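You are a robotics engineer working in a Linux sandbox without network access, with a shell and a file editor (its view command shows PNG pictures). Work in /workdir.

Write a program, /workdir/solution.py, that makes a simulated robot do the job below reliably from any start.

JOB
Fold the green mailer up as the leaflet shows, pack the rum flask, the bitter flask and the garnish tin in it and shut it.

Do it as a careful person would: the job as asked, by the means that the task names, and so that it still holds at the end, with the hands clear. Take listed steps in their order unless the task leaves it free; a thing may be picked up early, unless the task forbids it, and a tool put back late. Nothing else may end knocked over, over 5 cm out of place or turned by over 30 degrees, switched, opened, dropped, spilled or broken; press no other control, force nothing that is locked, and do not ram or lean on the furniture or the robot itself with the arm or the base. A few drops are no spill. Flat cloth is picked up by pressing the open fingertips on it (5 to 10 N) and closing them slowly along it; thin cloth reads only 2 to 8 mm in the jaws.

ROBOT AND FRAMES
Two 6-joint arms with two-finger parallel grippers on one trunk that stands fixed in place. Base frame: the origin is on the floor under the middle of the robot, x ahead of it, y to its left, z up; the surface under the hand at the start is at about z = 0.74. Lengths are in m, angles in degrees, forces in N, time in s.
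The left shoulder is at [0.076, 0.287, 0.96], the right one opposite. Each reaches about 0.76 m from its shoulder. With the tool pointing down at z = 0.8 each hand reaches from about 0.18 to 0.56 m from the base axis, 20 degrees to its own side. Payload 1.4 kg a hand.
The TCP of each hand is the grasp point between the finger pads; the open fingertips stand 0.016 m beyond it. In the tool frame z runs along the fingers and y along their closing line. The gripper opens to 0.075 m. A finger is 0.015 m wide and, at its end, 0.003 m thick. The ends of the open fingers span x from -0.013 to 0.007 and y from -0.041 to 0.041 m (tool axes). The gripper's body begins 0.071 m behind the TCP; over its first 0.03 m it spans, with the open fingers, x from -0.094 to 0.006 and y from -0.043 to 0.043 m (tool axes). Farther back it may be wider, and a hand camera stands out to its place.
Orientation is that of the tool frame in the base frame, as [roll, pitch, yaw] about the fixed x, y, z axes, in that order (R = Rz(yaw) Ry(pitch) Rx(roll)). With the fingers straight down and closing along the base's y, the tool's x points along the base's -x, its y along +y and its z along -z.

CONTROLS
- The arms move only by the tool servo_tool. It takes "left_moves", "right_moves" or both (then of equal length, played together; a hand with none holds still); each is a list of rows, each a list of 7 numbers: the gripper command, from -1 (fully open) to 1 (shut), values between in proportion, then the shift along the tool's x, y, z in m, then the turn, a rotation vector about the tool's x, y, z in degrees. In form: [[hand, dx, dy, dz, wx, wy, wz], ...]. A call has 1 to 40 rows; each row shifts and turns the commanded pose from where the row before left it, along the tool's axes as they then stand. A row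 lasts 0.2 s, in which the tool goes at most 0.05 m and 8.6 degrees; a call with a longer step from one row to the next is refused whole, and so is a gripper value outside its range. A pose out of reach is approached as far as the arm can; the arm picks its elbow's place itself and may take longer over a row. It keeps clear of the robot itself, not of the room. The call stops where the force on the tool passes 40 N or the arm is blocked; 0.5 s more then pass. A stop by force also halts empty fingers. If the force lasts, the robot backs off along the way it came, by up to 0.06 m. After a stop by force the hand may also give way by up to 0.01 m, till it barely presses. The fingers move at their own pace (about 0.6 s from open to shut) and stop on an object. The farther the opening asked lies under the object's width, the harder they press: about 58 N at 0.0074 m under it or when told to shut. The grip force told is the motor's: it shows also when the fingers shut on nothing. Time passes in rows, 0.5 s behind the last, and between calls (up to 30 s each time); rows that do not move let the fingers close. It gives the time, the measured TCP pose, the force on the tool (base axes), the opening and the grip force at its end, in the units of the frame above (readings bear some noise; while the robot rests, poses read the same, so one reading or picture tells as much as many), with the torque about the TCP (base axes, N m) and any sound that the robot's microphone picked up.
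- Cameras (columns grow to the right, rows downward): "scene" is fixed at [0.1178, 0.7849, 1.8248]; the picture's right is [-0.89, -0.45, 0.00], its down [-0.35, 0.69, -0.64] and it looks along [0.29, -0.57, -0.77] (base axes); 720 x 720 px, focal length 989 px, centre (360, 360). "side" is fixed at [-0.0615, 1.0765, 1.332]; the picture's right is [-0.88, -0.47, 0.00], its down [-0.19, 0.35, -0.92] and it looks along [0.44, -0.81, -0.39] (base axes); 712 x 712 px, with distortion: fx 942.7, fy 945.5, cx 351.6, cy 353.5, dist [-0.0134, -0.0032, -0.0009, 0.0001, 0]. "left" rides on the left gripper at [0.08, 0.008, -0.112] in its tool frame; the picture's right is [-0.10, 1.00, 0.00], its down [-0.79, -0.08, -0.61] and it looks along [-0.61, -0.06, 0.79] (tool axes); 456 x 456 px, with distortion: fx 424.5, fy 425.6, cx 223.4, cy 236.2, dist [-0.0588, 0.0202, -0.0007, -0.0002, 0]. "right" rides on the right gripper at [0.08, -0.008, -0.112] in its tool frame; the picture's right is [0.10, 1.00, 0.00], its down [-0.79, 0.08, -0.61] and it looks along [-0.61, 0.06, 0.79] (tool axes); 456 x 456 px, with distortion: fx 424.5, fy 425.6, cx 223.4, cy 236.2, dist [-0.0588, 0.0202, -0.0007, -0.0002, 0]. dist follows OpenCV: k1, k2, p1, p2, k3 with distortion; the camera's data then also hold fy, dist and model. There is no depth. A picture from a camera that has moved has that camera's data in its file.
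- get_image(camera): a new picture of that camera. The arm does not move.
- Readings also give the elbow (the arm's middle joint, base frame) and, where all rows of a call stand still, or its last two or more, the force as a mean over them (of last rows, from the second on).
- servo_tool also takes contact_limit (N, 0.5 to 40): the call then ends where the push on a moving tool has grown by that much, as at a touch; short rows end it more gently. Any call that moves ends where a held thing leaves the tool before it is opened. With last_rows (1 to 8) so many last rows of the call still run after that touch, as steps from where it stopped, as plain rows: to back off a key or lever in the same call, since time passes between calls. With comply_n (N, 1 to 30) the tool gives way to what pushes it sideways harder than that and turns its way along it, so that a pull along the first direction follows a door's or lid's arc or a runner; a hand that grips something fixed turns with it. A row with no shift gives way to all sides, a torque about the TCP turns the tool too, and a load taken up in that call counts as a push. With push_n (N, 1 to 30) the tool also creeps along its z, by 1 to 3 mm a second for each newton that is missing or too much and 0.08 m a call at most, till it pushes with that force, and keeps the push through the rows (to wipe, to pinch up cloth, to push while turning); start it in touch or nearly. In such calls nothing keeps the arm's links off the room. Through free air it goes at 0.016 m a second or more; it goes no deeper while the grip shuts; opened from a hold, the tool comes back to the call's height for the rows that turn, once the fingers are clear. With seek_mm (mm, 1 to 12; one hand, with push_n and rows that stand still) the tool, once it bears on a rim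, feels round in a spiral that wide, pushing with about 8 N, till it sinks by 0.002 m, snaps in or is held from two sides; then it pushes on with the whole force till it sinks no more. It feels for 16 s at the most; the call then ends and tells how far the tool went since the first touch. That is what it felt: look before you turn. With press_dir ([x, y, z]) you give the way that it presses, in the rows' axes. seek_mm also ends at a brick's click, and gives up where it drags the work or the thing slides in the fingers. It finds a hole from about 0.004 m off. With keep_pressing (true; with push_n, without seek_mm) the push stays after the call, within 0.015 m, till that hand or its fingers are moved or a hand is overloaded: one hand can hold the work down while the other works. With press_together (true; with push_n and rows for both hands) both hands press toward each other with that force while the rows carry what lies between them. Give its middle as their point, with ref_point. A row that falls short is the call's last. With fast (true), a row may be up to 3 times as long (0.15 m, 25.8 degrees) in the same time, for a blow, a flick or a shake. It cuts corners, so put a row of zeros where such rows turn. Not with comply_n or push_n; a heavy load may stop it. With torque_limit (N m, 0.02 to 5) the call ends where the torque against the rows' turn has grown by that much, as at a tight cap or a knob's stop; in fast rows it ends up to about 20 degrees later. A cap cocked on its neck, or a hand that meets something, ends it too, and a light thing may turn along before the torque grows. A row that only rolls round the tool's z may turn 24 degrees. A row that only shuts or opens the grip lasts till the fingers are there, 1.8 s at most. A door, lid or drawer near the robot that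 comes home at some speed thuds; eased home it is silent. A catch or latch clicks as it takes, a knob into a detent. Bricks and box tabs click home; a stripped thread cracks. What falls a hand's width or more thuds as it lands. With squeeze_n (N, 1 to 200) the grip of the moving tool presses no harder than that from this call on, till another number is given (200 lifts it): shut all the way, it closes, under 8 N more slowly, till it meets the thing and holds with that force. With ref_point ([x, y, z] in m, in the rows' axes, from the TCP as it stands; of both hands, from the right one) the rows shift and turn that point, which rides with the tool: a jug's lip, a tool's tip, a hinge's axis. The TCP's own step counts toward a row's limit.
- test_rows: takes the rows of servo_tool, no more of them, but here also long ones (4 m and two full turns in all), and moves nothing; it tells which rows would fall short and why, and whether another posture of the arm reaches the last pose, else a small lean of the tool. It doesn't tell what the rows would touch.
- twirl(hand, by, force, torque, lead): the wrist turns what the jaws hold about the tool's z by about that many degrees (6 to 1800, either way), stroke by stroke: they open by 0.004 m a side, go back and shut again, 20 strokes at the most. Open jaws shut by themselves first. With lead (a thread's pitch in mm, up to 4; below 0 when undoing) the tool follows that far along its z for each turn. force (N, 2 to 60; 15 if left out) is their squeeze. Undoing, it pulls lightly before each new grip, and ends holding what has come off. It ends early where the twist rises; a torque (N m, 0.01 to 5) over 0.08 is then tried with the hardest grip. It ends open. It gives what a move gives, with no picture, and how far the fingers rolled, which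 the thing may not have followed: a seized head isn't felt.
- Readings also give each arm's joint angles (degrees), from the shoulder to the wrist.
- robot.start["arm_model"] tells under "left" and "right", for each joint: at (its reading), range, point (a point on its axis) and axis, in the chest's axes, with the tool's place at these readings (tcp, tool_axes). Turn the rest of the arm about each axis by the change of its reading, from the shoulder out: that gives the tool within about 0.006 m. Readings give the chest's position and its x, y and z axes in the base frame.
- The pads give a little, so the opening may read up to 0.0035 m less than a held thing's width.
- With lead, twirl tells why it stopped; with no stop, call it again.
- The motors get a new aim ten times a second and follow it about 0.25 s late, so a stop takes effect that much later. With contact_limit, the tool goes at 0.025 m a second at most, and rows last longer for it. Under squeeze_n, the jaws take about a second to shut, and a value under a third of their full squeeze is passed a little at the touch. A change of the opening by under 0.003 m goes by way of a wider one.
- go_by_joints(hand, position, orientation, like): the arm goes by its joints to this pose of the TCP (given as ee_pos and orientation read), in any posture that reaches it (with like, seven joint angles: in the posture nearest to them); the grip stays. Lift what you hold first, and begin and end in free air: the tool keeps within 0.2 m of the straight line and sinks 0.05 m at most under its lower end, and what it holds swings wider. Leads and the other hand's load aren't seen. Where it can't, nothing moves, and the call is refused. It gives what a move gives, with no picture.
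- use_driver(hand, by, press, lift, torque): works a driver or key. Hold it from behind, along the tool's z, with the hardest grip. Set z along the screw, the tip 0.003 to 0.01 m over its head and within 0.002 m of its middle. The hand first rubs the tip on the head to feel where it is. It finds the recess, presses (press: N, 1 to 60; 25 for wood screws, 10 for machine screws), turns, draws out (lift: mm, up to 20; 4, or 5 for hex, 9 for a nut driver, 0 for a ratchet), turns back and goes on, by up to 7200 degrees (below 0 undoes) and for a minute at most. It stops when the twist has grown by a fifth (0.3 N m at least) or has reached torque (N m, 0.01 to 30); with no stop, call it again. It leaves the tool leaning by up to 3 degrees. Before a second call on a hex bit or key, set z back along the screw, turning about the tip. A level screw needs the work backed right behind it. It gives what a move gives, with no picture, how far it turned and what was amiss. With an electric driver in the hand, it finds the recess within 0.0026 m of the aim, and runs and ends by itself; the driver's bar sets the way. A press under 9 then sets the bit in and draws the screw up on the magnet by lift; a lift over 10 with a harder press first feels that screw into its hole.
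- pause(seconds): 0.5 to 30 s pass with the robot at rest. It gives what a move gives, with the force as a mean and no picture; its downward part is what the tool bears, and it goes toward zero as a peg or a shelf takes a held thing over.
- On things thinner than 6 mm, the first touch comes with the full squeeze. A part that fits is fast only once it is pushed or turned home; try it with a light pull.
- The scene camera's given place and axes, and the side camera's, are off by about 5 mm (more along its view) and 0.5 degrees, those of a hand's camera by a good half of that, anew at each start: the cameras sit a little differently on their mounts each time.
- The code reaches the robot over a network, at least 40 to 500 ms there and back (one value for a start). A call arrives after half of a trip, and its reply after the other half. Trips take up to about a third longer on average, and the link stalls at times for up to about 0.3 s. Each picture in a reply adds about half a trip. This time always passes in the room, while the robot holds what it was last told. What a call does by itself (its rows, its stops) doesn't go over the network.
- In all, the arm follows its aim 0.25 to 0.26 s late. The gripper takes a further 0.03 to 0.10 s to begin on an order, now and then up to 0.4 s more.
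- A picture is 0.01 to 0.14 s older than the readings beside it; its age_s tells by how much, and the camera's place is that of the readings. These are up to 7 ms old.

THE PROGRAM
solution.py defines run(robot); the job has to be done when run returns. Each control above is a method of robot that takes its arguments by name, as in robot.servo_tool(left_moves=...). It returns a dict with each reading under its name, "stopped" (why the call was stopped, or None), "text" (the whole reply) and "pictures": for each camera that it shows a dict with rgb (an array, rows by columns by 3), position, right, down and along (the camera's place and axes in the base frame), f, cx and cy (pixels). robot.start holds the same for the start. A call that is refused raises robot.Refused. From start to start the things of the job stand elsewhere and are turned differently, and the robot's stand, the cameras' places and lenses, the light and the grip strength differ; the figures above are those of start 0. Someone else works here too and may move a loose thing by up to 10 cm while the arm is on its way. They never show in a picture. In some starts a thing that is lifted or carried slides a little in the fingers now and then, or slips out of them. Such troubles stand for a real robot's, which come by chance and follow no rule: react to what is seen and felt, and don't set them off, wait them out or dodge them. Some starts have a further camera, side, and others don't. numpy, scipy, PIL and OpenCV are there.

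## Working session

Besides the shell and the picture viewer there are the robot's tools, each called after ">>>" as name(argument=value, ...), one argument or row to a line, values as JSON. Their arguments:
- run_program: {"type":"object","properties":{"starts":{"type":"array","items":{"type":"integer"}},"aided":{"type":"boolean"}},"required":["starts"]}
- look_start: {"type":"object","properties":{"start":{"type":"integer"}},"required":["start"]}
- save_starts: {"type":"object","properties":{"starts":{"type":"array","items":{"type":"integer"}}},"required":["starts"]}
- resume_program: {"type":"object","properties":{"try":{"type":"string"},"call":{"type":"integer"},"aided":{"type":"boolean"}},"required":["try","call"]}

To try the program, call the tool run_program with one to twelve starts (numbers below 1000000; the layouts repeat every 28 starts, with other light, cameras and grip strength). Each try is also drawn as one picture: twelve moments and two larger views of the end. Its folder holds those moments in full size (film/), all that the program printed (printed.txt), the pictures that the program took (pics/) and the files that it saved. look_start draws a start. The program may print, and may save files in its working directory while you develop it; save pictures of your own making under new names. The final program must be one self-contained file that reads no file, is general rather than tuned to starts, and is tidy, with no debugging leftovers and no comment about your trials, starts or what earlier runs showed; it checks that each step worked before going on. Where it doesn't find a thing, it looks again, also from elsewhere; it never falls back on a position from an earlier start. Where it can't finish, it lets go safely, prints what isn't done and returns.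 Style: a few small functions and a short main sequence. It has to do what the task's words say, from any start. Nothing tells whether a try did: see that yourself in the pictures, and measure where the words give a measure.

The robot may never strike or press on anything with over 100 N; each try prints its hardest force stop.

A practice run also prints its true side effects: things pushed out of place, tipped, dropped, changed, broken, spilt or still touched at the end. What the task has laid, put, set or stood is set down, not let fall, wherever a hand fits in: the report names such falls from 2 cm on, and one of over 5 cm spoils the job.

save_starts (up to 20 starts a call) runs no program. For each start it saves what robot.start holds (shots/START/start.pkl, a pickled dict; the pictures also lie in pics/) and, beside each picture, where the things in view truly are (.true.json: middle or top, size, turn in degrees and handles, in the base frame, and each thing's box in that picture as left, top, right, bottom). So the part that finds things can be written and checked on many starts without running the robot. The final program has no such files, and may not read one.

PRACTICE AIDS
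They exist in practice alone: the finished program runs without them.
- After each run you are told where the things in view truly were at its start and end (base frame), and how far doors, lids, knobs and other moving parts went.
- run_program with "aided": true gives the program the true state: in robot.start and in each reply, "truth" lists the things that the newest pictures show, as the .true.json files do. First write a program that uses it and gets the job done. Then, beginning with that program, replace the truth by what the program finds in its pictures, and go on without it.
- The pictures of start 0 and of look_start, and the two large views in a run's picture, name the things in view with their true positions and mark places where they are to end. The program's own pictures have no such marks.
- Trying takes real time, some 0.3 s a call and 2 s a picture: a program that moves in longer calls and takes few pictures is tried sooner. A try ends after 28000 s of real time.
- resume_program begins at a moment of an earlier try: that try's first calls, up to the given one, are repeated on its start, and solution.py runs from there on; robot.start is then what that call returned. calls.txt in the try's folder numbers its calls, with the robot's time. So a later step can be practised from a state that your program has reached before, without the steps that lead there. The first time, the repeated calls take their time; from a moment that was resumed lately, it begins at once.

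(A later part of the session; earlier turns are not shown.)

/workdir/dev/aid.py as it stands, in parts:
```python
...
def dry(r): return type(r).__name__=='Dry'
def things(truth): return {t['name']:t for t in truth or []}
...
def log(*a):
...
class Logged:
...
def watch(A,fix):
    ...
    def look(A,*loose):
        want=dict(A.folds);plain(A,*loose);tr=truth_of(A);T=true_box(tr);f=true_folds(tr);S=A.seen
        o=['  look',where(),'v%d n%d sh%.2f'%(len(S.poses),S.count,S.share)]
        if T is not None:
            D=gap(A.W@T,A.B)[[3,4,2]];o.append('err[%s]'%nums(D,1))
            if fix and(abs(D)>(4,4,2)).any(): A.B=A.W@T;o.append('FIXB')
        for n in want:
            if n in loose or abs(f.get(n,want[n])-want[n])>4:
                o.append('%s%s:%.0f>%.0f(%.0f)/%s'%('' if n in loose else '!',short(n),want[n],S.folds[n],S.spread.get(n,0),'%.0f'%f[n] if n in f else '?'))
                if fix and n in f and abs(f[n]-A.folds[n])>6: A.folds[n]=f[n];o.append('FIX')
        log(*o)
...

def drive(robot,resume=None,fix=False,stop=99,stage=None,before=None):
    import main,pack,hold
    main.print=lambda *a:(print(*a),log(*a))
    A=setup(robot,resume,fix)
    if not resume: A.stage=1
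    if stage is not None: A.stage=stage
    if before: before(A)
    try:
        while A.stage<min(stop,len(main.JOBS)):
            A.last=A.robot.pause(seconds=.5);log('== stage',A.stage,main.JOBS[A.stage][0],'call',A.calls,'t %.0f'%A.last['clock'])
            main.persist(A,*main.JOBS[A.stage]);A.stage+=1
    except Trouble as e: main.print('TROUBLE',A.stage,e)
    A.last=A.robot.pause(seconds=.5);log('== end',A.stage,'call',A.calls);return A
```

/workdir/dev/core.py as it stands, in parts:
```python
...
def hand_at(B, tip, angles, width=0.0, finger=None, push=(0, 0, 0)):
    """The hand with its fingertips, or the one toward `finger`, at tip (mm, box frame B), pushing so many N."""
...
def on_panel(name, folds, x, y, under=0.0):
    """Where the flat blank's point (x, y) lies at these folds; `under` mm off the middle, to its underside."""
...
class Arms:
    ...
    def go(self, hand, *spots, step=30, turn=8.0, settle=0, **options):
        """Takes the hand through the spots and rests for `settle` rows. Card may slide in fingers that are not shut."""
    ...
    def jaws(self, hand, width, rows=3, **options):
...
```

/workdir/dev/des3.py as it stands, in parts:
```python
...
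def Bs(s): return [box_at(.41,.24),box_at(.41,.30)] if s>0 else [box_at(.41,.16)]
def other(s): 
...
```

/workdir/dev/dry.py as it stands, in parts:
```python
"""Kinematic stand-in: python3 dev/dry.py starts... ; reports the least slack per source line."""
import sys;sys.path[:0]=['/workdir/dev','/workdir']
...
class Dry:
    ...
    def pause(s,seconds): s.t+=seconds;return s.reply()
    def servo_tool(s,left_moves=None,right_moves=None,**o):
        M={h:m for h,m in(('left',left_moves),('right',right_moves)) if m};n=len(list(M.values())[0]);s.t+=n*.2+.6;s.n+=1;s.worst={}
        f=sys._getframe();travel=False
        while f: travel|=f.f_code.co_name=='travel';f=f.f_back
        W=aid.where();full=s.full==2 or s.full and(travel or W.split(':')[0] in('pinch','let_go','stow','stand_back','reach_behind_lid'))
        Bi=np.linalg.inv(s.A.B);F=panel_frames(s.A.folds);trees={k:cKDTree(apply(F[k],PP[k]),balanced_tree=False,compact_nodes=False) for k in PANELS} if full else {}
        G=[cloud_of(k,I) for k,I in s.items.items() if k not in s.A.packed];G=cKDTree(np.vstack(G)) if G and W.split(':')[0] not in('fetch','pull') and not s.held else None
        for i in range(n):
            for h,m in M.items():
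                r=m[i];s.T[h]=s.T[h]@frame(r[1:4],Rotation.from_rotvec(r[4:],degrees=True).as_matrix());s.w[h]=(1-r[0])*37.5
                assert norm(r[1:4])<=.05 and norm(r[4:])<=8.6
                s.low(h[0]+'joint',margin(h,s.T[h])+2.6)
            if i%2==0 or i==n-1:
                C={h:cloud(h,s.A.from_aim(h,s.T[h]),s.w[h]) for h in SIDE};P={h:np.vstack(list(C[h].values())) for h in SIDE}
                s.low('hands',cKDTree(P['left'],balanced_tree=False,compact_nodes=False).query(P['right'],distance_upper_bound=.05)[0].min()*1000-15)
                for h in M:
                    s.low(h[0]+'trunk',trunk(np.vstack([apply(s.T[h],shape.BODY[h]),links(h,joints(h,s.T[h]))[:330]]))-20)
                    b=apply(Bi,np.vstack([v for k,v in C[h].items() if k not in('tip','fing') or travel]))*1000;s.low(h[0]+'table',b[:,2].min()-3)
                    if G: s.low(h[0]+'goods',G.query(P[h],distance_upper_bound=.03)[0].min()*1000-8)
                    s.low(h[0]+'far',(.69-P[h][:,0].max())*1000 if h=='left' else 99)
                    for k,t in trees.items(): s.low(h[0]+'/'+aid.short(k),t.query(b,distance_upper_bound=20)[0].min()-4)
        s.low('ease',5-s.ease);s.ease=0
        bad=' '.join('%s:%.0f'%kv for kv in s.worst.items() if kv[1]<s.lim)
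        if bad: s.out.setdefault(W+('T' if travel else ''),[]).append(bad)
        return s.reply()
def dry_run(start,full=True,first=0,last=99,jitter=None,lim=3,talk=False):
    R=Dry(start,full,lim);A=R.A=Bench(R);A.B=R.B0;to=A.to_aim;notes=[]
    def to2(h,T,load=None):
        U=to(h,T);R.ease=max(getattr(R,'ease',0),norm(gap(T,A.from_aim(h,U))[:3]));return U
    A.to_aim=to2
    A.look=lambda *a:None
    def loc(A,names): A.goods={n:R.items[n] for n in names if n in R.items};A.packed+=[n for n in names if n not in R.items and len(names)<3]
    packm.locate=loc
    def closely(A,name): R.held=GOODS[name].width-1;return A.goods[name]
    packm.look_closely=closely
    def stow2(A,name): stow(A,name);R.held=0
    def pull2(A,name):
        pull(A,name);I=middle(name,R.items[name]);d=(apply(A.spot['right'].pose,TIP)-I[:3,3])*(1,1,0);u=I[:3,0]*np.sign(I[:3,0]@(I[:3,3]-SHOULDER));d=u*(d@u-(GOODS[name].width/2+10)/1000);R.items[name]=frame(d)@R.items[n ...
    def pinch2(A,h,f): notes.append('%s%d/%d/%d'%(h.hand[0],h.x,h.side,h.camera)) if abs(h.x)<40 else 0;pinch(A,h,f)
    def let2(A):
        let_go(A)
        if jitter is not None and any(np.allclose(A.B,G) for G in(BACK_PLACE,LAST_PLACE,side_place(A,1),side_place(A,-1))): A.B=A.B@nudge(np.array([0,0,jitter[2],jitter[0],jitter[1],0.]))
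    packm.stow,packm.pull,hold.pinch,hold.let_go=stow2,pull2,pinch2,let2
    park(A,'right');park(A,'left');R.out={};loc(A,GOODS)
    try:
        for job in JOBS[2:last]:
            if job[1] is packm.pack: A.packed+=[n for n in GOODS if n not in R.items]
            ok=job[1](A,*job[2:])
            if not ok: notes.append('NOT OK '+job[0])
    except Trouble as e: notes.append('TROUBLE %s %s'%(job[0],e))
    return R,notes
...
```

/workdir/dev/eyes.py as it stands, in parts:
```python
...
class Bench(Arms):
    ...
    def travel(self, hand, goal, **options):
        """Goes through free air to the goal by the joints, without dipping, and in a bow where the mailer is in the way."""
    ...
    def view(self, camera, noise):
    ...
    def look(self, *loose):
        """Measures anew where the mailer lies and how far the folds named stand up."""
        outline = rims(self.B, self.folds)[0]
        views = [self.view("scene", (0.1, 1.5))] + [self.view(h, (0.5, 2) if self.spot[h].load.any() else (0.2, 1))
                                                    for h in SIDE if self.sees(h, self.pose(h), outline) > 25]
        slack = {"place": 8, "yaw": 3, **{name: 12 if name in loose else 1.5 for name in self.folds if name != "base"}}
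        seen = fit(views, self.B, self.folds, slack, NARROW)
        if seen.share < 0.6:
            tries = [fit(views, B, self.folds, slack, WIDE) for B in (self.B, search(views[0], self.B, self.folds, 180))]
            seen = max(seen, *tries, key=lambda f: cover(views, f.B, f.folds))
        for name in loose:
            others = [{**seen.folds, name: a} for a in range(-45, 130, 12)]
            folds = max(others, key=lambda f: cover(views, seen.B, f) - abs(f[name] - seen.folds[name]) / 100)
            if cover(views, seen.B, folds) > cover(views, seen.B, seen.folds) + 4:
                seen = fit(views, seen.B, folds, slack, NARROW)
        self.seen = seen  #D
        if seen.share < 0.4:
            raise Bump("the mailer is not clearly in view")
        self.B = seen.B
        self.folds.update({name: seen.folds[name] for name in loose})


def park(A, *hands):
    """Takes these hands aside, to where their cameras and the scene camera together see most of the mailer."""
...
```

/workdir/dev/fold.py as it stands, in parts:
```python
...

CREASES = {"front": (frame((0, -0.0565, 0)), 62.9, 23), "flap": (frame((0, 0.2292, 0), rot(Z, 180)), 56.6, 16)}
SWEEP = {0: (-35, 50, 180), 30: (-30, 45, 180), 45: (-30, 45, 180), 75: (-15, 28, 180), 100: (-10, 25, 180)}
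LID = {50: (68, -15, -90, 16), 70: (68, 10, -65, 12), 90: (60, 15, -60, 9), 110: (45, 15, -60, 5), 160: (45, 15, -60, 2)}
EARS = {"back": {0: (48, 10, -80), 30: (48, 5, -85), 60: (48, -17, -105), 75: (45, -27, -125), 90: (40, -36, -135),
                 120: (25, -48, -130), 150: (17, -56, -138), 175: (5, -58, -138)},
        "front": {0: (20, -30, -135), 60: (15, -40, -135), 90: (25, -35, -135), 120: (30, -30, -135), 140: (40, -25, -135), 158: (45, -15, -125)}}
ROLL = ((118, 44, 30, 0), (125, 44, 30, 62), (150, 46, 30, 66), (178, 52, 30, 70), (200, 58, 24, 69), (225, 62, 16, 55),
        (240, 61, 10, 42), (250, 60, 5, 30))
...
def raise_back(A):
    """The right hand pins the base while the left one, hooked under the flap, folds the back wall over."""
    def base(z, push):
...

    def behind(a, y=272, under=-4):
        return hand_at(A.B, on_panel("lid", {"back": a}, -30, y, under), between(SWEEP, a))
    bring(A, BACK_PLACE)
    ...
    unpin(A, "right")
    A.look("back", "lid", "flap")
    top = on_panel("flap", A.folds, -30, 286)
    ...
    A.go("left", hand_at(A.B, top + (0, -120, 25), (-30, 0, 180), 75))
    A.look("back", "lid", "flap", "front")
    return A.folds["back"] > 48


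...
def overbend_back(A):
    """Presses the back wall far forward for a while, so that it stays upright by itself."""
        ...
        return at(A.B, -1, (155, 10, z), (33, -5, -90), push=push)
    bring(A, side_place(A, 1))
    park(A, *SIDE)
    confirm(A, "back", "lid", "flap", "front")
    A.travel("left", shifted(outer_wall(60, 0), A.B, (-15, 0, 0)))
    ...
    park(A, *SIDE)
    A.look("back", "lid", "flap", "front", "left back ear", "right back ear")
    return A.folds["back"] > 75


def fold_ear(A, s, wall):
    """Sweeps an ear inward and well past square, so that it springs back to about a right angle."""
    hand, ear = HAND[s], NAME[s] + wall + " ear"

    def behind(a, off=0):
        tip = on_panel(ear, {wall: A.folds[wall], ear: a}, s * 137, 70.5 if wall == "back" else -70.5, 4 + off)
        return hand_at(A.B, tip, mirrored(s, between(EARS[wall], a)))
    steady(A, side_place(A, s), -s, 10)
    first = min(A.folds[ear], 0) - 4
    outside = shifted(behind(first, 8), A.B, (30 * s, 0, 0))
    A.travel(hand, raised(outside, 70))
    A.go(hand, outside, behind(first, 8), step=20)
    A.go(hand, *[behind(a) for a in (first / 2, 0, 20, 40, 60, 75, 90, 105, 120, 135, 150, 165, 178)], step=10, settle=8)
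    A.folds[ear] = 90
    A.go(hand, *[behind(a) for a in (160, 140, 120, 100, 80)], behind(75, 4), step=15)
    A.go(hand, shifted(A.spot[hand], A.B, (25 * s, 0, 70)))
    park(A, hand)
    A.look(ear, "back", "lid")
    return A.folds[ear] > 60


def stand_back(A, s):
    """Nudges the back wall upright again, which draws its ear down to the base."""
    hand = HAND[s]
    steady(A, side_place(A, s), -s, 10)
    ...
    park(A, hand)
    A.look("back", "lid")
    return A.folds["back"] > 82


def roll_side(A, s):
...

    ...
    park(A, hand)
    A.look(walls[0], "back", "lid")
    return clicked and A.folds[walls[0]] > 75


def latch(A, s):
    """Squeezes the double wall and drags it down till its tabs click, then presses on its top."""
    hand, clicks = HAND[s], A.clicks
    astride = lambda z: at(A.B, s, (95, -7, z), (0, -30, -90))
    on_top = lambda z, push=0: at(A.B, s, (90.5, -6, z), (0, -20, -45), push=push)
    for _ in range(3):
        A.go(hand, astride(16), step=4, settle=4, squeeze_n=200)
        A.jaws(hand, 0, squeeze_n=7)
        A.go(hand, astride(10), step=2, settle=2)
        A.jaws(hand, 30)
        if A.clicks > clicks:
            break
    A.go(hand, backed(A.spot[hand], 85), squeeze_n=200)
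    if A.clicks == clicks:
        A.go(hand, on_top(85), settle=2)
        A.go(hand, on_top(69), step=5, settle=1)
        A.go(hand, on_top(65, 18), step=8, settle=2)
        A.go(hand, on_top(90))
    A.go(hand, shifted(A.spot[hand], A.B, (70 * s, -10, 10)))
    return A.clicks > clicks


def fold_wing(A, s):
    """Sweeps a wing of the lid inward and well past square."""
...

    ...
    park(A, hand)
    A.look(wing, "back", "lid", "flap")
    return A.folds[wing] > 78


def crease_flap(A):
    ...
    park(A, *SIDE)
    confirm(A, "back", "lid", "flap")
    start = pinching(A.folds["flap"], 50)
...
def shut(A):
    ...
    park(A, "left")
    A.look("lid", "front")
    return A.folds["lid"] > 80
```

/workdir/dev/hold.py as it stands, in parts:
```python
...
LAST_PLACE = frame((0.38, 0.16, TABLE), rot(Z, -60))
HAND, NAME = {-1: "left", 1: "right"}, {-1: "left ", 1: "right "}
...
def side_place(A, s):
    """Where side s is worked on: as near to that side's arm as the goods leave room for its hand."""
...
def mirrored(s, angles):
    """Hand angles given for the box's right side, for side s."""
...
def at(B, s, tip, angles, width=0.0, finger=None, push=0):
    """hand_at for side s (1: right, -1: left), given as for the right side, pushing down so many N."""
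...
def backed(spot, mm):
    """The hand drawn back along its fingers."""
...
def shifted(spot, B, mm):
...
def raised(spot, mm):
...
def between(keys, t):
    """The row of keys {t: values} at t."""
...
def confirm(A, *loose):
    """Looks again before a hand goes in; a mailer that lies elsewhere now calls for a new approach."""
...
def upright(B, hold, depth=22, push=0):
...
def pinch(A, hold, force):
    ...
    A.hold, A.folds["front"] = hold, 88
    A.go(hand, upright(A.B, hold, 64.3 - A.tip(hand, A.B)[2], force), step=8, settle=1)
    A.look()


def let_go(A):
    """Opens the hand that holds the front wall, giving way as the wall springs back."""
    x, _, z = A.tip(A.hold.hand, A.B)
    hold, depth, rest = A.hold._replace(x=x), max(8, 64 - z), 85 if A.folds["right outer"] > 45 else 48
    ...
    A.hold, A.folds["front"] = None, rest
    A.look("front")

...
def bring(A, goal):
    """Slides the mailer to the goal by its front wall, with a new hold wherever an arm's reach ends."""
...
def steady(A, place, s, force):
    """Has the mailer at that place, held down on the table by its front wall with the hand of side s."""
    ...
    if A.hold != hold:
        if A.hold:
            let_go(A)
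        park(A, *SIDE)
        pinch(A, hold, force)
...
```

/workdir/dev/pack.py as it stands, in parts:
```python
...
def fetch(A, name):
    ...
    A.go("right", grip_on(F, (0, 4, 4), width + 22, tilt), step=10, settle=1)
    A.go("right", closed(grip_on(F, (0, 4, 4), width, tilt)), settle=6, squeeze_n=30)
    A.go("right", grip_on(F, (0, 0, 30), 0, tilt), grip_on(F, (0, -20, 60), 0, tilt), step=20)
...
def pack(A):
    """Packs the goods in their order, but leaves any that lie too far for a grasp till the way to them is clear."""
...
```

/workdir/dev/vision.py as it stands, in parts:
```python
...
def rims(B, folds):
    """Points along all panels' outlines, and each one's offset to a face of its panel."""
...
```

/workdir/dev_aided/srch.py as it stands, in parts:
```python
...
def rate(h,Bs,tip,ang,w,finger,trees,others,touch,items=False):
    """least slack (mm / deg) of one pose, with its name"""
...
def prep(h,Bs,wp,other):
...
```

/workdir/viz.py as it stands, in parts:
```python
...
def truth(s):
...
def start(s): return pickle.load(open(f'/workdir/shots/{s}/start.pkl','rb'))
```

```bash
cd /workdir; python3 - <<'E'
import re
def sub(f,a,b,n=1):
    s=open(f).read();assert s.count(a)>=1,(f,a);open(f,'w').write(s.replace(a,b) if n==0 else s.replace(a,b,n))
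F='dev/fold.py'
s=open(F).read()
i,j=s.index('EARS = {'),s.index('ROLL = (')
s=s[:i]+'''EARS = {"back": {0: (50, 5, -83), 30: (50, 3, -95), 60: (50, -22, -116), 70: (50, -38, -124), 90: (36, -54, -124),
                 120: (33, -54, -122), 150: (12, -55, -113), 165: (10, -59, -125)},
        "front": {0: (28, -45, -140), 60: (37, -45, -140), 90: (46, -35, -125), 120: (52, -35, -125), 150: (52, -15, -98),
                  165: (46, -5, -95)}}
'''+s[j:]
i,j=s.index('def fold_ear'),s.index('def stand_back')
s=s[:i]+'''def fold_ear(A, s, wall):
    """Sweeps an ear inward and well past square, so that it springs back to about a right angle."""
    hand, ear, outward = HAND[s], NAME[s] + wall + " ear", 1 if wall == "back" else -1

    def behind(a, off=0):
        tip = on_panel(ear, {wall: A.folds[wall], ear: a}, s * 137, outward * 83, 4 + off)
        return hand_at(A.B, tip, mirrored(s, between(EARS[wall], a)))
    if A.folds["back"] < 68 and not overbend_back(A):
        return False
    steady(A, side_place(A, s), -s, 10)
    first = min(A.folds[ear], 0) - 4
    outside = shifted(behind(first, 10), A.B, (20 * s, 10 * outward, 0))
    A.travel(hand, raised(outside, 60))
    A.go(hand, outside, behind(first, 10), step=20)
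    A.go(hand, *[behind(a) for a in (first / 2, 0, 20, 40, 60, 70, 80, 90, 105, 120, 135, 150, 166)], step=10, settle=8)
    A.folds[ear] = 90
    A.go(hand, *[behind(a) for a in (150, 135, 120, 100, 90, 80, 70)], behind(68, 4), step=15)
    A.go(hand, shifted(A.spot[hand], A.B, (25 * s, 0, 60)))
    park(A, hand)
    A.look(ear)
    return A.folds[ear] > 60 and A.folds["back"] > 68


'''+s[j:]
i,j=s.index('def latch'),s.index('def fold_wing')
s=s[:i]+'''def latch(A, s):
    """Squeezes the double wall, drags it down and presses on its top; tells whether its tabs clicked."""
    hand, clicks = HAND[s], A.clicks
    astride = lambda z: at(A.B, s, (95, -7, z), (0, -30, -90))
    for _ in range(2):
        A.go(hand, astride(17), step=4, settle=4, squeeze_n=200)
        A.jaws(hand, 0, squeeze_n=7)
        A.go(hand, astride(8), step=2, settle=2)
        ridge = s * A.tip(hand, A.B)[0] - 2
        A.jaws(hand, 30)
    on_top = lambda z, push=0: at(A.B, s, (ridge, -6, z), (0, -20, -45), push=push)
    A.go(hand, backed(A.spot[hand], 85), squeeze_n=200)
    A.go(hand, on_top(85), settle=2)
    A.go(hand, on_top(69), step=5, settle=1)
    A.go(hand, on_top(66, 12), step=8, settle=2)
    A.go(hand, on_top(90))
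    A.go(hand, shifted(A.spot[hand], A.B, (70 * s, -10, 10)))
    return A.clicks > clicks


'''+s[j:]
open(F,'w').write(s)
sub(F,'56.6, 16)}','56.6, 19)}')
sub(F,'''    def behind(a, y=272, under=-4):
        return''','''    def behind(a, y=None, under=-4):
        y = y or np.interp(a, (0, 8), (294.5 - 0.95 * np.clip(A.folds["flap"], 16, 24), 272))
        return''')
sub(F,'''    bring(A, side_place(A, 1))
    park(A, *SIDE)
    confirm(A, "back", "lid", "flap", "front")''','''    release(A)
    bring(A, side_place(A, 1))
    park(A, *SIDE)
    confirm(A, "flap", "front")''')
sub(F,'''    if A.hold:
        let_go(A)
    bring(A, LAST_PLACE)''','''    release(A)
    bring(A, LAST_PLACE)''')
sub('dev/pack.py','''    if A.hold:
        let_go(A)
    bring(A, LAST_PLACE)''','''    release(A)
    bring(A, LAST_PLACE)''')
sub('dev/pack.py','squeeze_n=30','squeeze_n=40')
H='dev/hold.py'
sub(H,'''    A.go(hand, upright(A.B, hold, 64.3 - A.tip(hand, A.B)[2], force), step=8, settle=1)
    A.look()
''','''    for _ in range(4):
        z = A.tip(hand, A.B)[2]
        A.go(hand, upright(A.B, hold, 64.3 - z, 14), step=8, settle=1)
        if A.tip(hand, A.B)[2] > z - 3:
            break
    A.go(hand, upright(A.B, hold, 64.3 - z, force), step=8)
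    A.look()
''')
sub(H,'''def let_go(A):
    """Opens the hand that holds the front wall, giving way as the wall springs back."""
''','''def release(A):
    """Opens any hand that holds the front wall, giving way as the wall springs back."""
    if not A.hold:
        return
''')
sub(H,'''        let_go(A)
    raise Trouble''','''        release(A)
    raise Trouble''')
sub(H,'''        if A.hold:
            let_go(A)
        park(A, *SIDE)''','''        release(A)
        park(A, *SIDE)''')
sub('dev/eyes.py','''        outline = rims(self.B, self.folds)[0]
        views = [self.view("scene"''','''        outline = rims(self.B, self.folds)[0]
        if self.folds["back"] > 15:
            loose = sorted({*loose, "back", "lid"})
        views = [self.view("scene"''')
for a in ('A.look("back", "lid", "flap")','A.look("back", "lid", "flap", "front")','A.look("back", "lid", "flap", "front", "left back ear", "right back ear")','A.look("back", "lid")','A.look(walls[0], "back", "lid")','A.look(wing, "back", "lid", "flap")','confirm(A, "back", "lid", "flap")'):
    sub(F,a,a.replace('"back", "lid", ','').replace(', "back", "lid"','').replace('"back", "lid"',''),0)
sub(F,'A.look("lid", "front")','A.look("front")')
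sub('dev/dry.py',"let_go(A)\n        if jit","if not A.hold: return\n        release(A)\n        if jit")
sub('dev/dry.py',"hold.let_go=stow2,pull2,pinch2,let2","hold.release=stow2,pull2,pinch2,let2")
sub('dev/dry.py',"'let_go'","'release'")
sub('dev/aid.py',"if n in loose or abs","if n in loose or n in('back','lid') and want['back']>15 or abs")
sub('dev/aid.py',"'' if n in loose else '!'","'' if n in loose or n in('back','lid') else '!'")
E
grep -n "let_go" dev/{hold,fold,pack,main,dry}.py; python3 dev/dry.py 26 > /tmp/o1 & python3 dev/dry.py 1 > /tmp/o2; wait; cat /tmp/o1 /tmp/o2 | cut -c1-220
```

```text
== 26 322 calls 746 s l-35/0/180 l-35/0/180 l-35/0/180
   raise_back:61 ltable:1
   raise_back:62 ltable:1
   overbend_back:106 ease:-2
   fold_ear:126T ease:2 | rtrunk:-3 | ease:-5 | ltrunk:-6
   fold_ear:127 ease:2 | rtrunk:-25 | ease:-2 | ltrunk:-25
   fold_ear:128 rtrunk:-9 | ltrunk:-10
   latch:188 ease:-5
   latch:189 ease:-5 | hands:-2
   latch:190 ease:-5 | hands:-3
   latch:191 ease:-7
   reach_behind_lid:86<stand_back:141T ease:2
   fold_wing:206 ease:-2
   crease_flap:229 ease:-1
== 1 320 calls 743 s l-35/0/180 l-35/0/180 l-35/0/180
   raise_back:61 ltable:1
   raise_back:62 ltable:1
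   reach_behind_lid:87<overbend_back:100 ease:-1
   overbend_back:101 ease:1
   overbend_back:102 ease:-2
   overbend_back:103 ease:-1
   overbend_back:106 ease:-10
   fold_ear:126T ease:-2 | rtrunk:-2 | ease:-5 | ltrunk:-6
   fold_ear:127 ease:-2 | rtrunk:-25 | ease:-2 | ltrunk:-25
   fold_ear:128 rtrunk:-9 | ltrunk:-10
   reach_behind_lid:87<stand_back:141 ease:1
   stand_back:142 ease:2
   stand_back:144 ease:1
   roll_side:161 rgoods:-6
   roll_side:163 rgoods:-7
   latch:181 ease:1 | ease:1
   latch:182 ease:1 | ease:1
   latch:183 ease:2 | ease:2
   latch:185 ease:2 | ease:2
   latch:188 ease:-14
   latch:189 ease:-13 | hands:-2
   latch:190 ease:-13 | hands:-3
   latch:191 ease:-14
   latch:192 ease:2
   reach_behind_lid:86<stand_back:141T ease:2
   fold_wing:206 ease:-2
   crease_flap:229 ease:-1
```

```bash
cd /workdir; sed -i 's/"front": {0: (28, -45, -140), 60: (37, -45, -140), 90: (46, -35, -125), 120: (52, -35, -125)/"front": {0: (22, -30, -135), 60: (22, -38, -135), 90: (40, -33, -128), 120: (50, -32, -125)/; s/(20 \* s, 10 \* outward, 0)/(20 * s, 5 + 5 * outward, 0)/' dev/fold.py
cat > /tmp/d.py <<'E'
import sys;sys.path[:0]=['/workdir/dev','/workdir']
from des3 import *
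import srch
R=[]
def w(s):
    f={'front':88,'back':88,'left back ear':-30 if s>0 else 90,'left front ear':0 if s>0 else 90,'right back ear':90,'right front ear':90}
    for k in {1,s}: f|={NAME[k]+p:90 for p in('outer','top','inner')}
    return dict(folds=f,tip=np.array([94*s,-6,67.]),on=[NAME[s]+'top'],skip=[NAME[s]+p for p in('outer','inner','back ear','front ear')])
P={s:prep(HAND[s],Bs(s),w(s),other(s)) for s in(1,-1)}
for g in product((-5,0,5,10,15),(-35,-30,-25,-20,-15,-10),range(-180,1,15)):
    r=[rate(HAND[s],Bs(s),w(s)['tip'],mirrored(s,g),0,None,*P[s],8) for s in(1,-1)]
    R.append((min(min(r)[0],8)-abs(g[0])/2,g,[(round(a),b) for a,b in r]))
for r in sorted(R)[::-1][:10]: print(r)
E
python3 /tmp/d.py
```

```text
(8.0, (0, -35, -135), [(8, 'joint'), (18, 'hand')])
(5.5, (5, -30, -135), [(12, 'joint'), (16, 'body')])
(5.5, (5, -35, -120), [(12, 'joint'), (18, 'touch')])
(5.5, (5, -35, -135), [(16, 'joint'), (19, 'touch')])
(3.110930207449652, (5, -35, -105), [(6, 'joint'), (19, 'touch')])
(3.0, (10, -30, -105), [(9, 'joint'), (12, 'body')])
(3.0, (10, -30, -120), [(11, 'body'), (11, 'body')])
(3.0, (10, -30, -135), [(14, 'body'), (14, 'body')])
(3.0, (10, -35, -90), [(10, 'joint'), (19, 'touch')])
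(3.0, (10, -35, -105), [(15, 'joint'), (18, 'touch')])
```

```bash
cd /workdir; sed -i 's/(ridge, -6, z), (0, -20, -45)/(ridge, -6, z), (0, -33, -135)/' dev/fold.py
python3 - <<'E'
s=open('dev/aid.py').read()
s=s.replace("stage=None,before=None):","stage=None,before=None,skip=()):").replace("            A.last=A.robot.pause(seconds=.5);log('== stage'","            if A.stage in skip: A.stage+=1;continue\n            A.last=A.robot.pause(seconds=.5);log('== stage'")
s+='''
def layout(robot):
    import viz
    t=things(robot.start.get('truth'));p=np.array(robot.start['right_ee_pos'])
    return min(range(28),key=lambda i:sum(norm(np.subtract(v['centre'],t[n]['centre'])) if n in t else .01 for n,v in viz.truth(i).items() if n in('green mailer',*GOODS)))
'''
open('dev/aid.py','w').write(s)
E
cat viz.py | head -30; python3 dev/dry.py 13 > /tmp/o1 & python3 dev/dry.py 22 > /tmp/o2; wait; cat /tmp/o1 /tmp/o2 | cut -c1-220
```

```text
import numpy as np,cv2,json,pickle,glob
def project(cam,P):
    P=np.asarray(P,float); d=P-np.asarray(cam['position'])
    x=d@np.asarray(cam['right']);y=d@np.asarray(cam['down']);z=d@np.asarray(cam['along'])
    x=x/z;y=y/z
    if cam.get('dist') is not None:
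        k1,k2,p1,p2,k3=cam['dist'];r2=x*x+y*y;g=1+k1*r2+k2*r2*r2+k3*r2**3
        x,y=x*g+2*p1*x*y+p2*(r2+2*x*x),y*g+p1*(r2+2*y*y)+2*p2*x*y
    return np.stack([cam['f']*x+cam['cx'],cam.get('fy',cam['f'])*y+cam['cy']],-1)
def rectify(cam,c,yaw,z,xr,yr,res):
    a=np.radians(yaw);X,Y=np.meshgrid(np.arange(xr[0],xr[1],res),np.arange(yr[1],yr[0],-res))
    P=np.stack([c[0]+X*np.cos(a)-Y*np.sin(a),c[1]+X*np.sin(a)+Y*np.cos(a),X*0+z],-1)
    uv=project(cam,P).astype(np.float32)
    return cv2.remap(cam['rgb'],uv[...,0]-.5,uv[...,1]-.5,cv2.INTER_CUBIC)
def truth(s):
    th={}
    for f in glob.glob(f'/workdir/shots/{s}/pics/*.true.json'):
        for t in json.load(open(f))['things']: th[t['name']]=t
    return th
def start(s): return pickle.load(open(f'/workdir/shots/{s}/start.pkl','rb'))
== 13 320 calls 751 s l-35/-10/180 l-35/0/180 l-35/0/180
   raise_back:61 ltable:1
   raise_back:62 ltable:1
   reach_behind_lid:87<overbend_back:100 ease:-4
   overbend_back:101 ease:-4
   overbend_back:102 ease:-7
   overbend_back:103 ease:-5
   overbend_back:106 ease:-14
   fold_ear:126T ease:-5 | ease:-5
   fold_ear:127 ease:-5 | rtrunk:2 | ease:-2 | ltrunk:2
   fold_ear:128 ease:1
   reach_behind_lid:87<stand_back:141 ease:-2
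   stand_back:142 ease:-1
   stand_back:144 ease:-2
   roll_side:169 ease:1
   latch:181 ease:-4 | ease:-4
   latch:182 ease:-4 | ease:-4
   latch:183 ease:-4 | ease:-4
   latch:185 ease:-4 | ease:-4
   latch:187 ease:-1
   reach_behind_lid:86<stand_back:141T ease:2
   fold_wing:206 ease:-2
   crease_flap:229 ease:-1
== 22 325 calls 774 s l-35/0/180 l-35/0/180 l-35/0/180 pull r 53
   raise_back:61 ltable:1
   raise_back:62 ltable:1
   overbend_back:106 ease:-2
   fold_ear:126T ease:2 | ease:-5
   fold_ear:127 ease:2 | rtrunk:2 | ease:-2 | ltrunk:2
   reach_behind_lid:86<stand_back:141T ease:2
   fold_wing:206 ease:-2
   crease_flap:229 ease:-1
```

>>> run_program(
  starts=[1,0,19,6,13,8,5,10,21,17,23,22],
  aided=true,
)

```text
start 1: the program ran to its end; ended at 726 s after 300 calls; force stops 0; side effects: gift box front is still touched; picture: runs/064_start1/film.png
truly, at the start (base frame, m): green mailer middle [0.439, 0.292, 0.741], turned -46.0 degrees; rum flask middle [0.405, -0.092, 0.76], turned -15.0 degrees; green mailer inside top [0.442, 0.294, 0.743], turned -46.0 degrees; bitter flask middle [0.494, -0.116, 0.76], turned -19.0 degrees; garnish tin middle [0.583, -0.141, 0.759], turned -12.0 degrees; green mailer front wall middle [0.376, 0.231, 0.741], turned to 0.0 degrees (shut 90.0, open 0.0); green mailer left front ear middle [0.294, 0.318, 0.741], turned to -0.0 degrees (shut 90.0, open 0.0); green mailer right front ear middle [0.46, 0.145, 0.741], turned to -0.0 degrees (shut 90.0, open 0.0); green mailer left outer wall middle [0.349, 0.385, 0.741], turned to -0.0 degrees (shut 90.0, open 0.0); green mailer right outer wall middle [0.529, 0.198, 0.741], turned to -0.0 degrees (shut 90.0, open 0.0); green mailer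 left wall top middle [0.325, 0.411, 0.741], turned to 0.0 degrees (shut 90.0, open 0.0); green mailer back wall middle [0.503, 0.353, 0.741], turned to -0.0 degrees (shut 90.0, open 0.0); green mailer right wall top middle [0.554, 0.173, 0.741], turned to 0.0 degrees (shut 90.0, open 0.0); green mailer left inner wall middle [0.301, 0.435, 0.741], turned to 0.0 degrees (shut 90.0, open 0.0); green mailer left back ear middle [0.419, 0.438, 0.741], turned to 0.0 degrees (shut 90.0, open 0.0); green mailer right inner wall middle [0.577, 0.148, 0.741], turned to 0.0 degrees (shut 90.0, open 0.0)
truly, at the end (base frame, m): green mailer middle [0.44, 0.284, 0.741], turned -91.0 degrees; rum flask middle [0.405, -0.092, 0.76], turned -15.0 degrees; green mailer inside top [0.444, 0.284, 0.743], turned -91.0 degrees; bitter flask middle [0.494, -0.116, 0.76], turned -19.0 degrees; garnish tin middle [0.583, -0.141, 0.759], turned -12.0 degrees; green mailer front wall middle [0.381, 0.286, 0.773], turned to 85.5 degrees (shut 90.0, open 0.0); green mailer left front ear middle [0.383, 0.406, 0.772], turned to 0.0 degrees (shut 90.0, open 0.0); green mailer left outer wall middle [0.442, 0.414, 0.742], turned to 0.2 degrees (shut 90.0, open 0.0); green mailer back wall middle [0.495, 0.283, 0.773], turned to 91.6 degrees (shut 90.0, open 0.0); green mailer left wall top middle [0.443, 0.449, 0.742], turned to 0.7 degrees (shut 90.0, open 0.0); green mailer left back ear middle [0.512, 0.399, 0.772], turned to -34.3 degrees (shut 90.0, open 0.0); green mailer lid middle [0.493, 0.283, 0.859], turned to 0.2 degrees (shut 90.0, open 0.0); green mailer left lid wing middle [0.495, 0.394, 0.86], turned to 0.1 degrees (shut 90.0, open 0.0); green mailer left inner wall middle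 [0.444, 0.484, 0.742], turned to -0.0 degrees (shut 90.0, open 0.0); green mailer right front ear middle [0.378, 0.166, 0.772], turned to 0.0 degrees (shut 90.0, open 0.0); green mailer right outer wall middle [0.437, 0.155, 0.741], turned to 0.0 degrees (shut 90.0, open 0.0)
truly, parts that move: green mailer front wall turns from 90 (shut) to 0 (open) degrees: 0 at the start, 0 to 88.4 on the way, 85.5 at the end; green mailer left front ear turns from 90 (shut) to 0 (open) degrees: -0 at the start, -0 to 0.1 on the way, 0 at the end; green mailer right front ear turns from 90 (shut) to 0 (open) degrees: -0 at the start, -0 to 0.1 on the way, 0 at the end; green mailer left outer wall turns from 90 (shut) to 0 (open) degrees: -0 at the start, -0.1 to 0.8 on the way, 0.2 at the end; green mailer right outer wall turns from 90 (shut) to 0 (open) degrees: -0 at the start, -0 to 0.5 on the way, 0 at the end; green mailer left wall top turns from 90 (shut) to 0 (open) degrees: 0 at the start, 0 to 1 on the way, 0.7 at the end; green mailer back wall turns from 90 (shut) to 0 (open) degrees: -0 at the start, -0.1 to 157.3 on the way, 91.6 at the end; green mailer right wall top turns from 90 (shut) to 0 (open) degrees: 0 at the start, -0.1 to 0.2 on the way, 0.2 at the end
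TROUBLE 6 could not fold the right back ear in

start 0: the program ran to its end; ended at 334 s after 163 calls; force stops 5, the hardest at 47 N; side effects: none; picture: runs/064_start0/film.png
truly, at the start (base frame, m): green mailer middle [0.439, 0.19, 0.741], turned -125.0 degrees; rum flask middle [0.498, -0.172, 0.76], turned 4.0 degrees; green mailer inside top [0.442, 0.188, 0.743], turned -125.0 degrees; bitter flask middle [0.59, -0.165, 0.76], turned 0.0 degrees; garnish tin middle [0.682, -0.159, 0.759], turned 7.0 degrees; green mailer right inner wall middle [0.326, 0.027, 0.741], turned to 0.0 degrees (shut 90.0, open 0.0); green mailer right front ear middle [0.299, 0.141, 0.741], turned to -0.0 degrees (shut 90.0, open 0.0); green mailer right wall top middle [0.345, 0.055, 0.741], turned to 0.0 degrees (shut 90.0, open 0.0); green mailer right back ear middle [0.442, 0.043, 0.741], turned to 0.0 degrees (shut 90.0, open 0.0); green mailer right outer wall middle [0.365, 0.084, 0.741], turned to -0.0 degrees (shut 90.0, open 0.0); green mailer right lid wing middle [0.52, 0.0, 0.741], turned to 0.0 degrees (shut 90.0, open 0.0); goods board middle [0.59, -0.165, 0.745], turned -86.0 degrees; green mailer front wall middle [0.367, 0.24, 0.741], turned to 0.0 degrees (shut 90.0, open 0.0); green mailer back wall middle [0.511, 0.14, 0.741], turned to -0.0 degrees (shut 90.0, open 0.0); green mailer lid middle [0.582, 0.091, 0.741], turned to -0.0 degrees (shut 90.0, open 0.0); green mailer left front ear middle [0.436, 0.338, 0.741], turned to -0.0 degrees (shut 90.0, open 0.0)
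truly, at the end (base frame, m): green mailer middle [0.439, 0.199, 0.742], turned -124.0 degrees; rum flask middle [0.498, -0.172, 0.76], turned 4.0 degrees; green mailer inside top [0.442, 0.196, 0.743], turned -124.0 degrees; bitter flask middle [0.59, -0.165, 0.76], turned 0.0 degrees; garnish tin middle [0.682, -0.159, 0.759], turned 7.0 degrees; green mailer right inner wall middle [0.327, 0.034, 0.742], turned to -0.0 degrees (shut 90.0, open 0.0); goods board middle [0.59, -0.165, 0.745], turned -86.0 degrees; green mailer left front ear middle [0.436, 0.346, 0.748], turned to 0.0 degrees (shut 90.0, open 0.0); green mailer right wall top middle [0.346, 0.062, 0.742], turned to -0.0 degrees (shut 90.0, open 0.0); green mailer front wall middle [0.367, 0.248, 0.748], turned to 12.3 degrees (shut 90.0, open 0.0); green mailer right back ear middle [0.443, 0.051, 0.742], turned to 0.0 degrees (shut 90.0, open 0.0); green mailer right lid wing middle [0.521, 0.009, 0.742], turned to 0.0 degrees (shut 90.0, open 0.0); green mailer right outer wall middle [0.366, 0.091, 0.742], turned to 0.1 degrees (shut 90.0, open 0.0)
truly, parts that move: green mailer right inner wall turns from 90 (shut) to 0 (open) degrees: 0 at the start, 0 to 0 on the way, -0 at the end; green mailer right front ear turns from 90 (shut) to 0 (open) degrees: -0 at the start, -0 to 0.2 on the way, 0.2 at the end; green mailer right wall top turns from 90 (shut) to 0 (open) degrees: 0 at the start, 0 to 0 on the way, -0 at the end; green mailer right back ear turns from 90 (shut) to 0 (open) degrees: 0 at the start, 0 to 0 on the way, 0 at the end; green mailer right outer wall turns from 90 (shut) to 0 (open) degrees: -0 at the start, -0 to 0.2 on the way, 0.1 at the end; green mailer right lid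 wing turns from 90 (shut) to 0 (open) degrees: 0 at the start, 0 to 0 on the way, 0 at the end; green mailer front wall turns from 90 (shut) to 0 (open) degrees: 0 at the start, 0 to 16.2 on the way, 12.3 at the end; green mailer back wall turns from 90 (shut) to 0 (open) degrees: -0 at the start, -0.5 to -0 on the way, -0.2 at the end
While trying to crease the front wall: stopped in row 3 (left hand): the force on the tool passed its limit at 44 N (the readings are from after the stop); the commanded pose is now the measured one.
While trying to crease the front wall: stopped in row 3 (left hand): the force on the tool passed its limit at 44 N (the readings are from after the stop); the commanded pose is now the measured one.
While trying to crease the front wall: stopped in row 3 (left hand): the force on the tool passed its limit at 47 N (the readings are from after the stop); the commanded pose is now the measured one.
While trying to crease the front wall: stopped in row 4 (left hand): the force on the tool passed its limit at 40 N (the readings are from after the stop); the commanded pose is now the measured one.
While trying to crease the front wall: stopped in row 2 (left hand): the force on the tool passed its limit at 40 N (the readings are from after the stop); the commanded pose is now the measured one.
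TROUBLE 2 could not crease the front wall

start 19: the program ran to its end; ended at 863 s after 395 calls; force stops 5, the hardest at 40 N; side effects: none; picture: runs/064_start19/film.png
truly, at the start (base frame, m): green mailer middle [0.485, 0.241, 0.741], turned -112.0 degrees; rum flask middle [0.752, -0.112, 0.76], turned 179.0 degrees; green mailer inside top [0.489, 0.239, 0.743], turned -112.0 degrees; bitter flask middle [0.66, -0.11, 0.76], turned 175.0 degrees; garnish tin middle [0.568, -0.108, 0.759], turned -178.0 degrees; green mailer right front ear middle [0.36, 0.163, 0.741], turned to -0.0 degrees (shut 90.0, open 0.0); green mailer right wall top middle [0.423, 0.089, 0.741], turned to 0.0 degrees (shut 90.0, open 0.0); green mailer right outer wall middle [0.436, 0.121, 0.741], turned to -0.0 degrees (shut 90.0, open 0.0); green mailer right inner wall middle [0.41, 0.057, 0.741], turned to 0.0 degrees (shut 90.0, open 0.0); green mailer front wall middle [0.404, 0.274, 0.741], turned to 0.0 degrees (shut 90.0, open 0.0); green mailer right back ear middle [0.52, 0.097, 0.741], turned to 0.0 degrees (shut 90.0, open 0.0); green mailer back wall middle [0.567, 0.208, 0.741], turned to -0.0 degrees (shut 90.0, open 0.0); green mailer left front ear middle [0.451, 0.385, 0.741], turned to -0.0 degrees (shut 90.0, open 0.0); green mailer right lid wing middle [0.605, 0.073, 0.741], turned to 0.0 degrees (shut 90.0, open 0.0); goods board middle [0.66, -0.11, 0.745], turned 89.0 degrees; green mailer left outer wall middle [0.535, 0.361, 0.741], turned to -0.0 degrees (shut 90.0, open 0.0)
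truly, at the end (base frame, m): green mailer middle [0.423, 0.265, 0.742], turned -90.0 degrees; rum flask middle [0.752, -0.112, 0.76], turned 179.0 degrees; green mailer inside top [0.427, 0.265, 0.743], turned -90.0 degrees; bitter flask middle [0.66, -0.11, 0.76], turned 175.0 degrees; garnish tin middle [0.568, -0.108, 0.759], turned -178.0 degrees; green mailer left front ear middle [0.343, 0.385, 0.761], turned to 0.3 degrees (shut 90.0, open 0.0); green mailer left inner wall middle [0.422, 0.464, 0.742], turned to 0.2 degrees (shut 90.0, open 0.0); green mailer left wall top middle [0.422, 0.43, 0.742], turned to 1.1 degrees (shut 90.0, open 0.0); green mailer left lid wing middle [0.45, 0.376, 0.855], turned to 0.2 degrees (shut 90.0, open 0.0); green mailer left outer wall middle [0.422, 0.395, 0.741], turned to -0.0 degrees (shut 90.0, open 0.0); green mailer right inner wall middle [0.423, 0.066, 0.742], turned to 0.3 degrees (shut 90.0, open 0.0); green mailer front wall middle [0.342, 0.265, 0.761], turned to 39.7 degrees (shut 90.0, open 0.0); green mailer tuck flap middle [0.421, 0.265, 0.932], turned to -1.8 degrees (shut 90.0, open 0.0); goods board middle [0.66, -0.11, 0.745], turned 89.0 degrees; green mailer left back ear middle [0.489, 0.381, 0.773], turned to -34.2 degrees (shut 90.0, open 0.0); green mailer right wall top middle [0.423, 0.1, 0.742], turned to 0.3 degrees (shut 90.0, open 0.0)
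truly, parts that move: green mailer right front ear turns from 90 (shut) to 0 (open) degrees: -0 at the start, -0 to 0.1 on the way, -0 at the end; green mailer right wall top turns from 90 (shut) to 0 (open) degrees: 0 at the start, -0.2 to 0.3 on the way, 0.3 at the end; green mailer right outer wall turns from 90 (shut) to 0 (open) degrees: -0 at the start, -0.2 to 0.2 on the way, 0 at the end; green mailer right inner wall turns from 90 (shut) to 0 (open) degrees: 0 at the start, 0 to 0.3 on the way, 0.3 at the end; green mailer front wall turns from 90 (shut) to 0 (open) degrees: 0 at the start, 0 to 89 on the way, 39.7 at the end; green mailer right back ear turns from 90 (shut) to 0 (open) degrees: 0 at the start, -58.4 to 0.1 on the way, -32.4 at the end; green mailer back wall turns from 90 (shut) to 0 (open) degrees: -0 at the start, -0.1 to 120 on the way, 97.7 at the end; green mailer left front ear turns from 90 (shut) to 0 (open) degrees: -0 at the start, -0 to 0.3 on the way, 0.3 at the end
While trying to stand the back wall up: stopped in row 10 (right hand): the force on the tool passed its limit at 40 N (the readings are from after the stop); the commanded pose is now the measured one.
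While trying to stand the back wall up: stopped in row 6 (right hand): the force on the tool passed its limit at 40 N (the readings are from after the stop); the commanded pose is now the measured one.
While trying to stand the back wall up: stopped in row 12 (right hand): the force on the tool passed its limit at 40 N (the readings are from after the stop); the commanded pose is now the measured one.
While trying to stand the back wall up: stopped in row 8 (right hand): the force on the tool passed its limit at 40 N (the readings are from after the stop); the commanded pose is now the measured one.
While trying to stand the back wall up: stopped in row 15 (right hand): the force on the tool passed its limit at 40 N (the readings are from after the stop); the commanded pose is now the measured one.
TROUBLE 5 could not stand the back wall up

start 6: the program ran to its end; ended at 983 s after 532 calls; force stops 0; side effects: none; picture: runs/064_start6/film.png
truly, at the start (base frame, m): green mailer middle [0.396, -0.02, 0.741], turned -69.0 degrees; rum flask middle [0.341, -0.348, 0.76], turned -26.0 degrees; green mailer inside top [0.399, -0.019, 0.743], turned -69.0 degrees; bitter flask middle [0.424, -0.388, 0.76], turned -30.0 degrees; garnish tin middle [0.506, -0.429, 0.759], turned -23.0 degrees; green mailer front wall middle [0.313, -0.051, 0.741], turned to 0.0 degrees (shut 90.0, open 0.0); green mailer left front ear middle [0.272, 0.062, 0.741], turned to -0.0 degrees (shut 90.0, open 0.0); goods board middle [0.424, -0.388, 0.745], turned -116.0 degrees; green mailer left outer wall middle [0.35, 0.101, 0.741], turned to -0.0 degrees (shut 90.0, open 0.0); green mailer right front ear middle [0.357, -0.163, 0.741], turned to -0.0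 degrees (shut 90.0, open 0.0); green mailer left wall top middle [0.338, 0.134, 0.741], turned to 0.0 degrees (shut 90.0, open 0.0); green mailer left inner wall middle [0.326, 0.166, 0.741], turned to 0.0 degrees (shut 90.0, open 0.0); green mailer right outer wall middle [0.441, -0.142, 0.741], turned to -0.0 degrees (shut 90.0, open 0.0); green mailer back wall middle [0.478, 0.01, 0.741], turned to -0.0 degrees (shut 90.0, open 0.0); green mailer left back ear middle [0.435, 0.122, 0.741], turned to 0.0 degrees (shut 90.0, open 0.0); green mailer right inner wall middle [0.465, -0.207, 0.741], turned to 0.0 degrees (shut 90.0, open 0.0)
truly, at the end (base frame, m): green mailer middle [0.382, 0.158, 0.741], turned -61.0 degrees; rum flask middle [0.359, 0.208, 0.753], turned -61.0 degrees; green mailer inside top [0.385, 0.16, 0.743], turned -61.0 degrees; bitter flask middle [0.424, -0.388, 0.76], turned -30.0 degrees; garnish tin middle [0.506, -0.429, 0.759], turned -23.0 degrees; green mailer left lid wing middle [0.381, 0.284, 0.86], turned to -1.0 degrees (shut 90.0, open 0.0); goods board middle [0.424, -0.388, 0.745], turned -116.0 degrees; green mailer left wall top middle [0.336, 0.242, 0.804], turned to 92.2 degrees (shut 90.0, open 0.0); green mailer left back ear middle [0.364, 0.257, 0.773], turned to 89.5 degrees (shut 90.0, open 0.0); green mailer left outer wall middle [0.334, 0.244, 0.773], turned to 89.6 degrees (shut 90.0, open 0.0); green mailer left inner wall middle [0.337, 0.238, 0.773], turned to 87.1 degrees (shut 90.0, open 0.0); green mailer left front ear middle [0.307, 0.226, 0.772], turned to 89.5 degrees (shut 90.0, open 0.0); green mailer tuck flap middle [0.437, 0.189, 0.942], turned to -2.0 degrees (shut 90.0, open 0.0); green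 mailer lid middle [0.434, 0.188, 0.859], turned to 0.5 degrees (shut 90.0, open 0.0); green mailer right front ear middle [0.4, 0.06, 0.772], turned to 89.5 degrees (shut 90.0, open 0.0); green mailer back wall middle [0.432, 0.187, 0.773], turned to 88.0 degrees (shut 90.0, open 0.0)
truly, parts that move: green mailer front wall turns from 90 (shut) to 0 (open) degrees: 0 at the start, 0 to 89.2 on the way, 88.5 at the end; green mailer left front ear turns from 90 (shut) to 0 (open) degrees: -0 at the start, -0 to 170.5 on the way, 89.5 at the end; green mailer left outer wall turns from 90 (shut) to 0 (open) degrees: -0 at the start, -0.3 to 90.4 on the way, 89.6 at the end; green mailer right front ear turns from 90 (shut) to 0 (open) degrees: -0 at the start, -0 to 156.9 on the way, 89.5 at the end; green mailer left wall top turns from 90 (shut) to 0 (open) degrees: 0 at the start, -0.1 to 98.2 on the way, 92.2 at the end; green mailer left inner wall turns from 90 (shut) to 0 (open) degrees: 0 at the start, 0 to 105.8 on the way, 87.1 at the end; green mailer right outer wall turns from 90 (shut) to 0 (open) degrees: -0 at the start, -0.4 to 90.4 on the way, 89.6 at the end; green mailer back wall turns from 90 (shut) to 0 (open) degrees: -0 at the start, -0.1 to 156.6 on the way, 88 at the end
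While trying to pack the goods: the bitter flask has moved.
While trying to pack the goods: the bitter flask has moved.
While trying to pack the goods: the bitter flask has moved.
While trying to pack the goods: the bitter flask has moved.
While trying to pack the goods: the bitter flask has moved.
TROUBLE 14 could not pack the goods

start 13: the program ran to its end; ended at 989 s after 533 calls; force stops 0; side effects: none; picture: runs/064_start13/film.png
truly, at the start (base frame, m): green mailer middle [0.526, 0.268, 0.741], turned 45.0 degrees; rum flask middle [0.515, -0.189, 0.76], turned 81.0 degrees; green mailer inside top [0.523, 0.271, 0.743], turned 45.0 degrees; bitter flask middle [0.529, -0.098, 0.76], turned 77.0 degrees; garnish tin middle [0.543, -0.007, 0.759], turned 84.0 degrees; green mailer left inner wall middle [0.384, 0.128, 0.741], turned to 0.0 degrees (shut 90.0, open 0.0); green mailer left back ear middle [0.379, 0.245, 0.741], turned to 0.0 degrees (shut 90.0, open 0.0); green mailer left wall top middle [0.408, 0.152, 0.741], turned to 0.0 degrees (shut 90.0, open 0.0); green mailer left lid wing middle [0.324, 0.315, 0.741], turned to 0.0 degrees (shut 90.0, open 0.0); green mailer left outer wall middle [0.433, 0.177, 0.741], turned to -0.0 degrees (shut 90.0, open 0.0); green mailer left front ear middle [0.501, 0.122, 0.741], turned to -0.0 degrees (shut 90.0, open 0.0); green mailer back wall middle [0.464, 0.331, 0.741], turned to -0.0 degrees (shut 90.0, open 0.0); green mailer lid middle [0.403, 0.392, 0.741], turned to -0.0 degrees (shut 90.0, open 0.0); green mailer tuck flap middle [0.345, 0.451, 0.741], turned to -0.0 degrees (shut 90.0, open 0.0); green mailer front wall middle [0.587, 0.206, 0.741], turned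 to 0.0 degrees (shut 90.0, open 0.0); green mailer right lid wing middle [0.481, 0.47, 0.741], turned to 0.0 degrees (shut 90.0, open 0.0)
truly, at the end (base frame, m): green mailer middle [0.443, 0.284, 0.741], turned -93.0 degrees; rum flask middle [0.515, -0.189, 0.76], turned 81.0 degrees; green mailer inside top [0.447, 0.284, 0.743], turned -93.0 degrees; bitter flask middle [0.529, -0.098, 0.76], turned 77.0 degrees; garnish tin middle [0.543, -0.007, 0.759], turned 84.0 degrees; green mailer front wall middle [0.367, 0.288, 0.766], turned to 50.8 degrees (shut 90.0, open 0.0); green mailer left front ear middle [0.374, 0.408, 0.765], turned to 0.1 degrees (shut 90.0, open 0.0); green mailer right front ear middle [0.381, 0.189, 0.781], turned to 81.4 degrees (shut 90.0, open 0.0); green mailer lid middle [0.508, 0.281, 0.859], turned to 0.1 degrees (shut 90.0, open 0.0); green mailer back wall middle [0.502, 0.281, 0.773], turned to 85.8 degrees (shut 90.0, open 0.0); green mailer left outer wall middle [0.45, 0.414, 0.742], turned to 0.1 degrees (shut 90.0, open 0.0); green mailer left lid wing middle [0.514, 0.391, 0.859], turned to 0.2 degrees (shut 90.0, open 0.0); green mailer right back ear middle [0.472, 0.191, 0.773], turned to 96.5 degrees (shut 90.0, open 0.0); green mailer tuck flap middle [0.515, 0.281, 0.942], turned to -1.9 degrees (shut 90.0, open 0.0); green mailer left wall top middle [0.452, 0.449, 0.742], turned to 0.4 degrees (shut 90.0, open 0.0); green mailer left back ear middle [0.521, 0.396, 0.771], turned to -33.0 degrees (shut 90.0, open 0.0)
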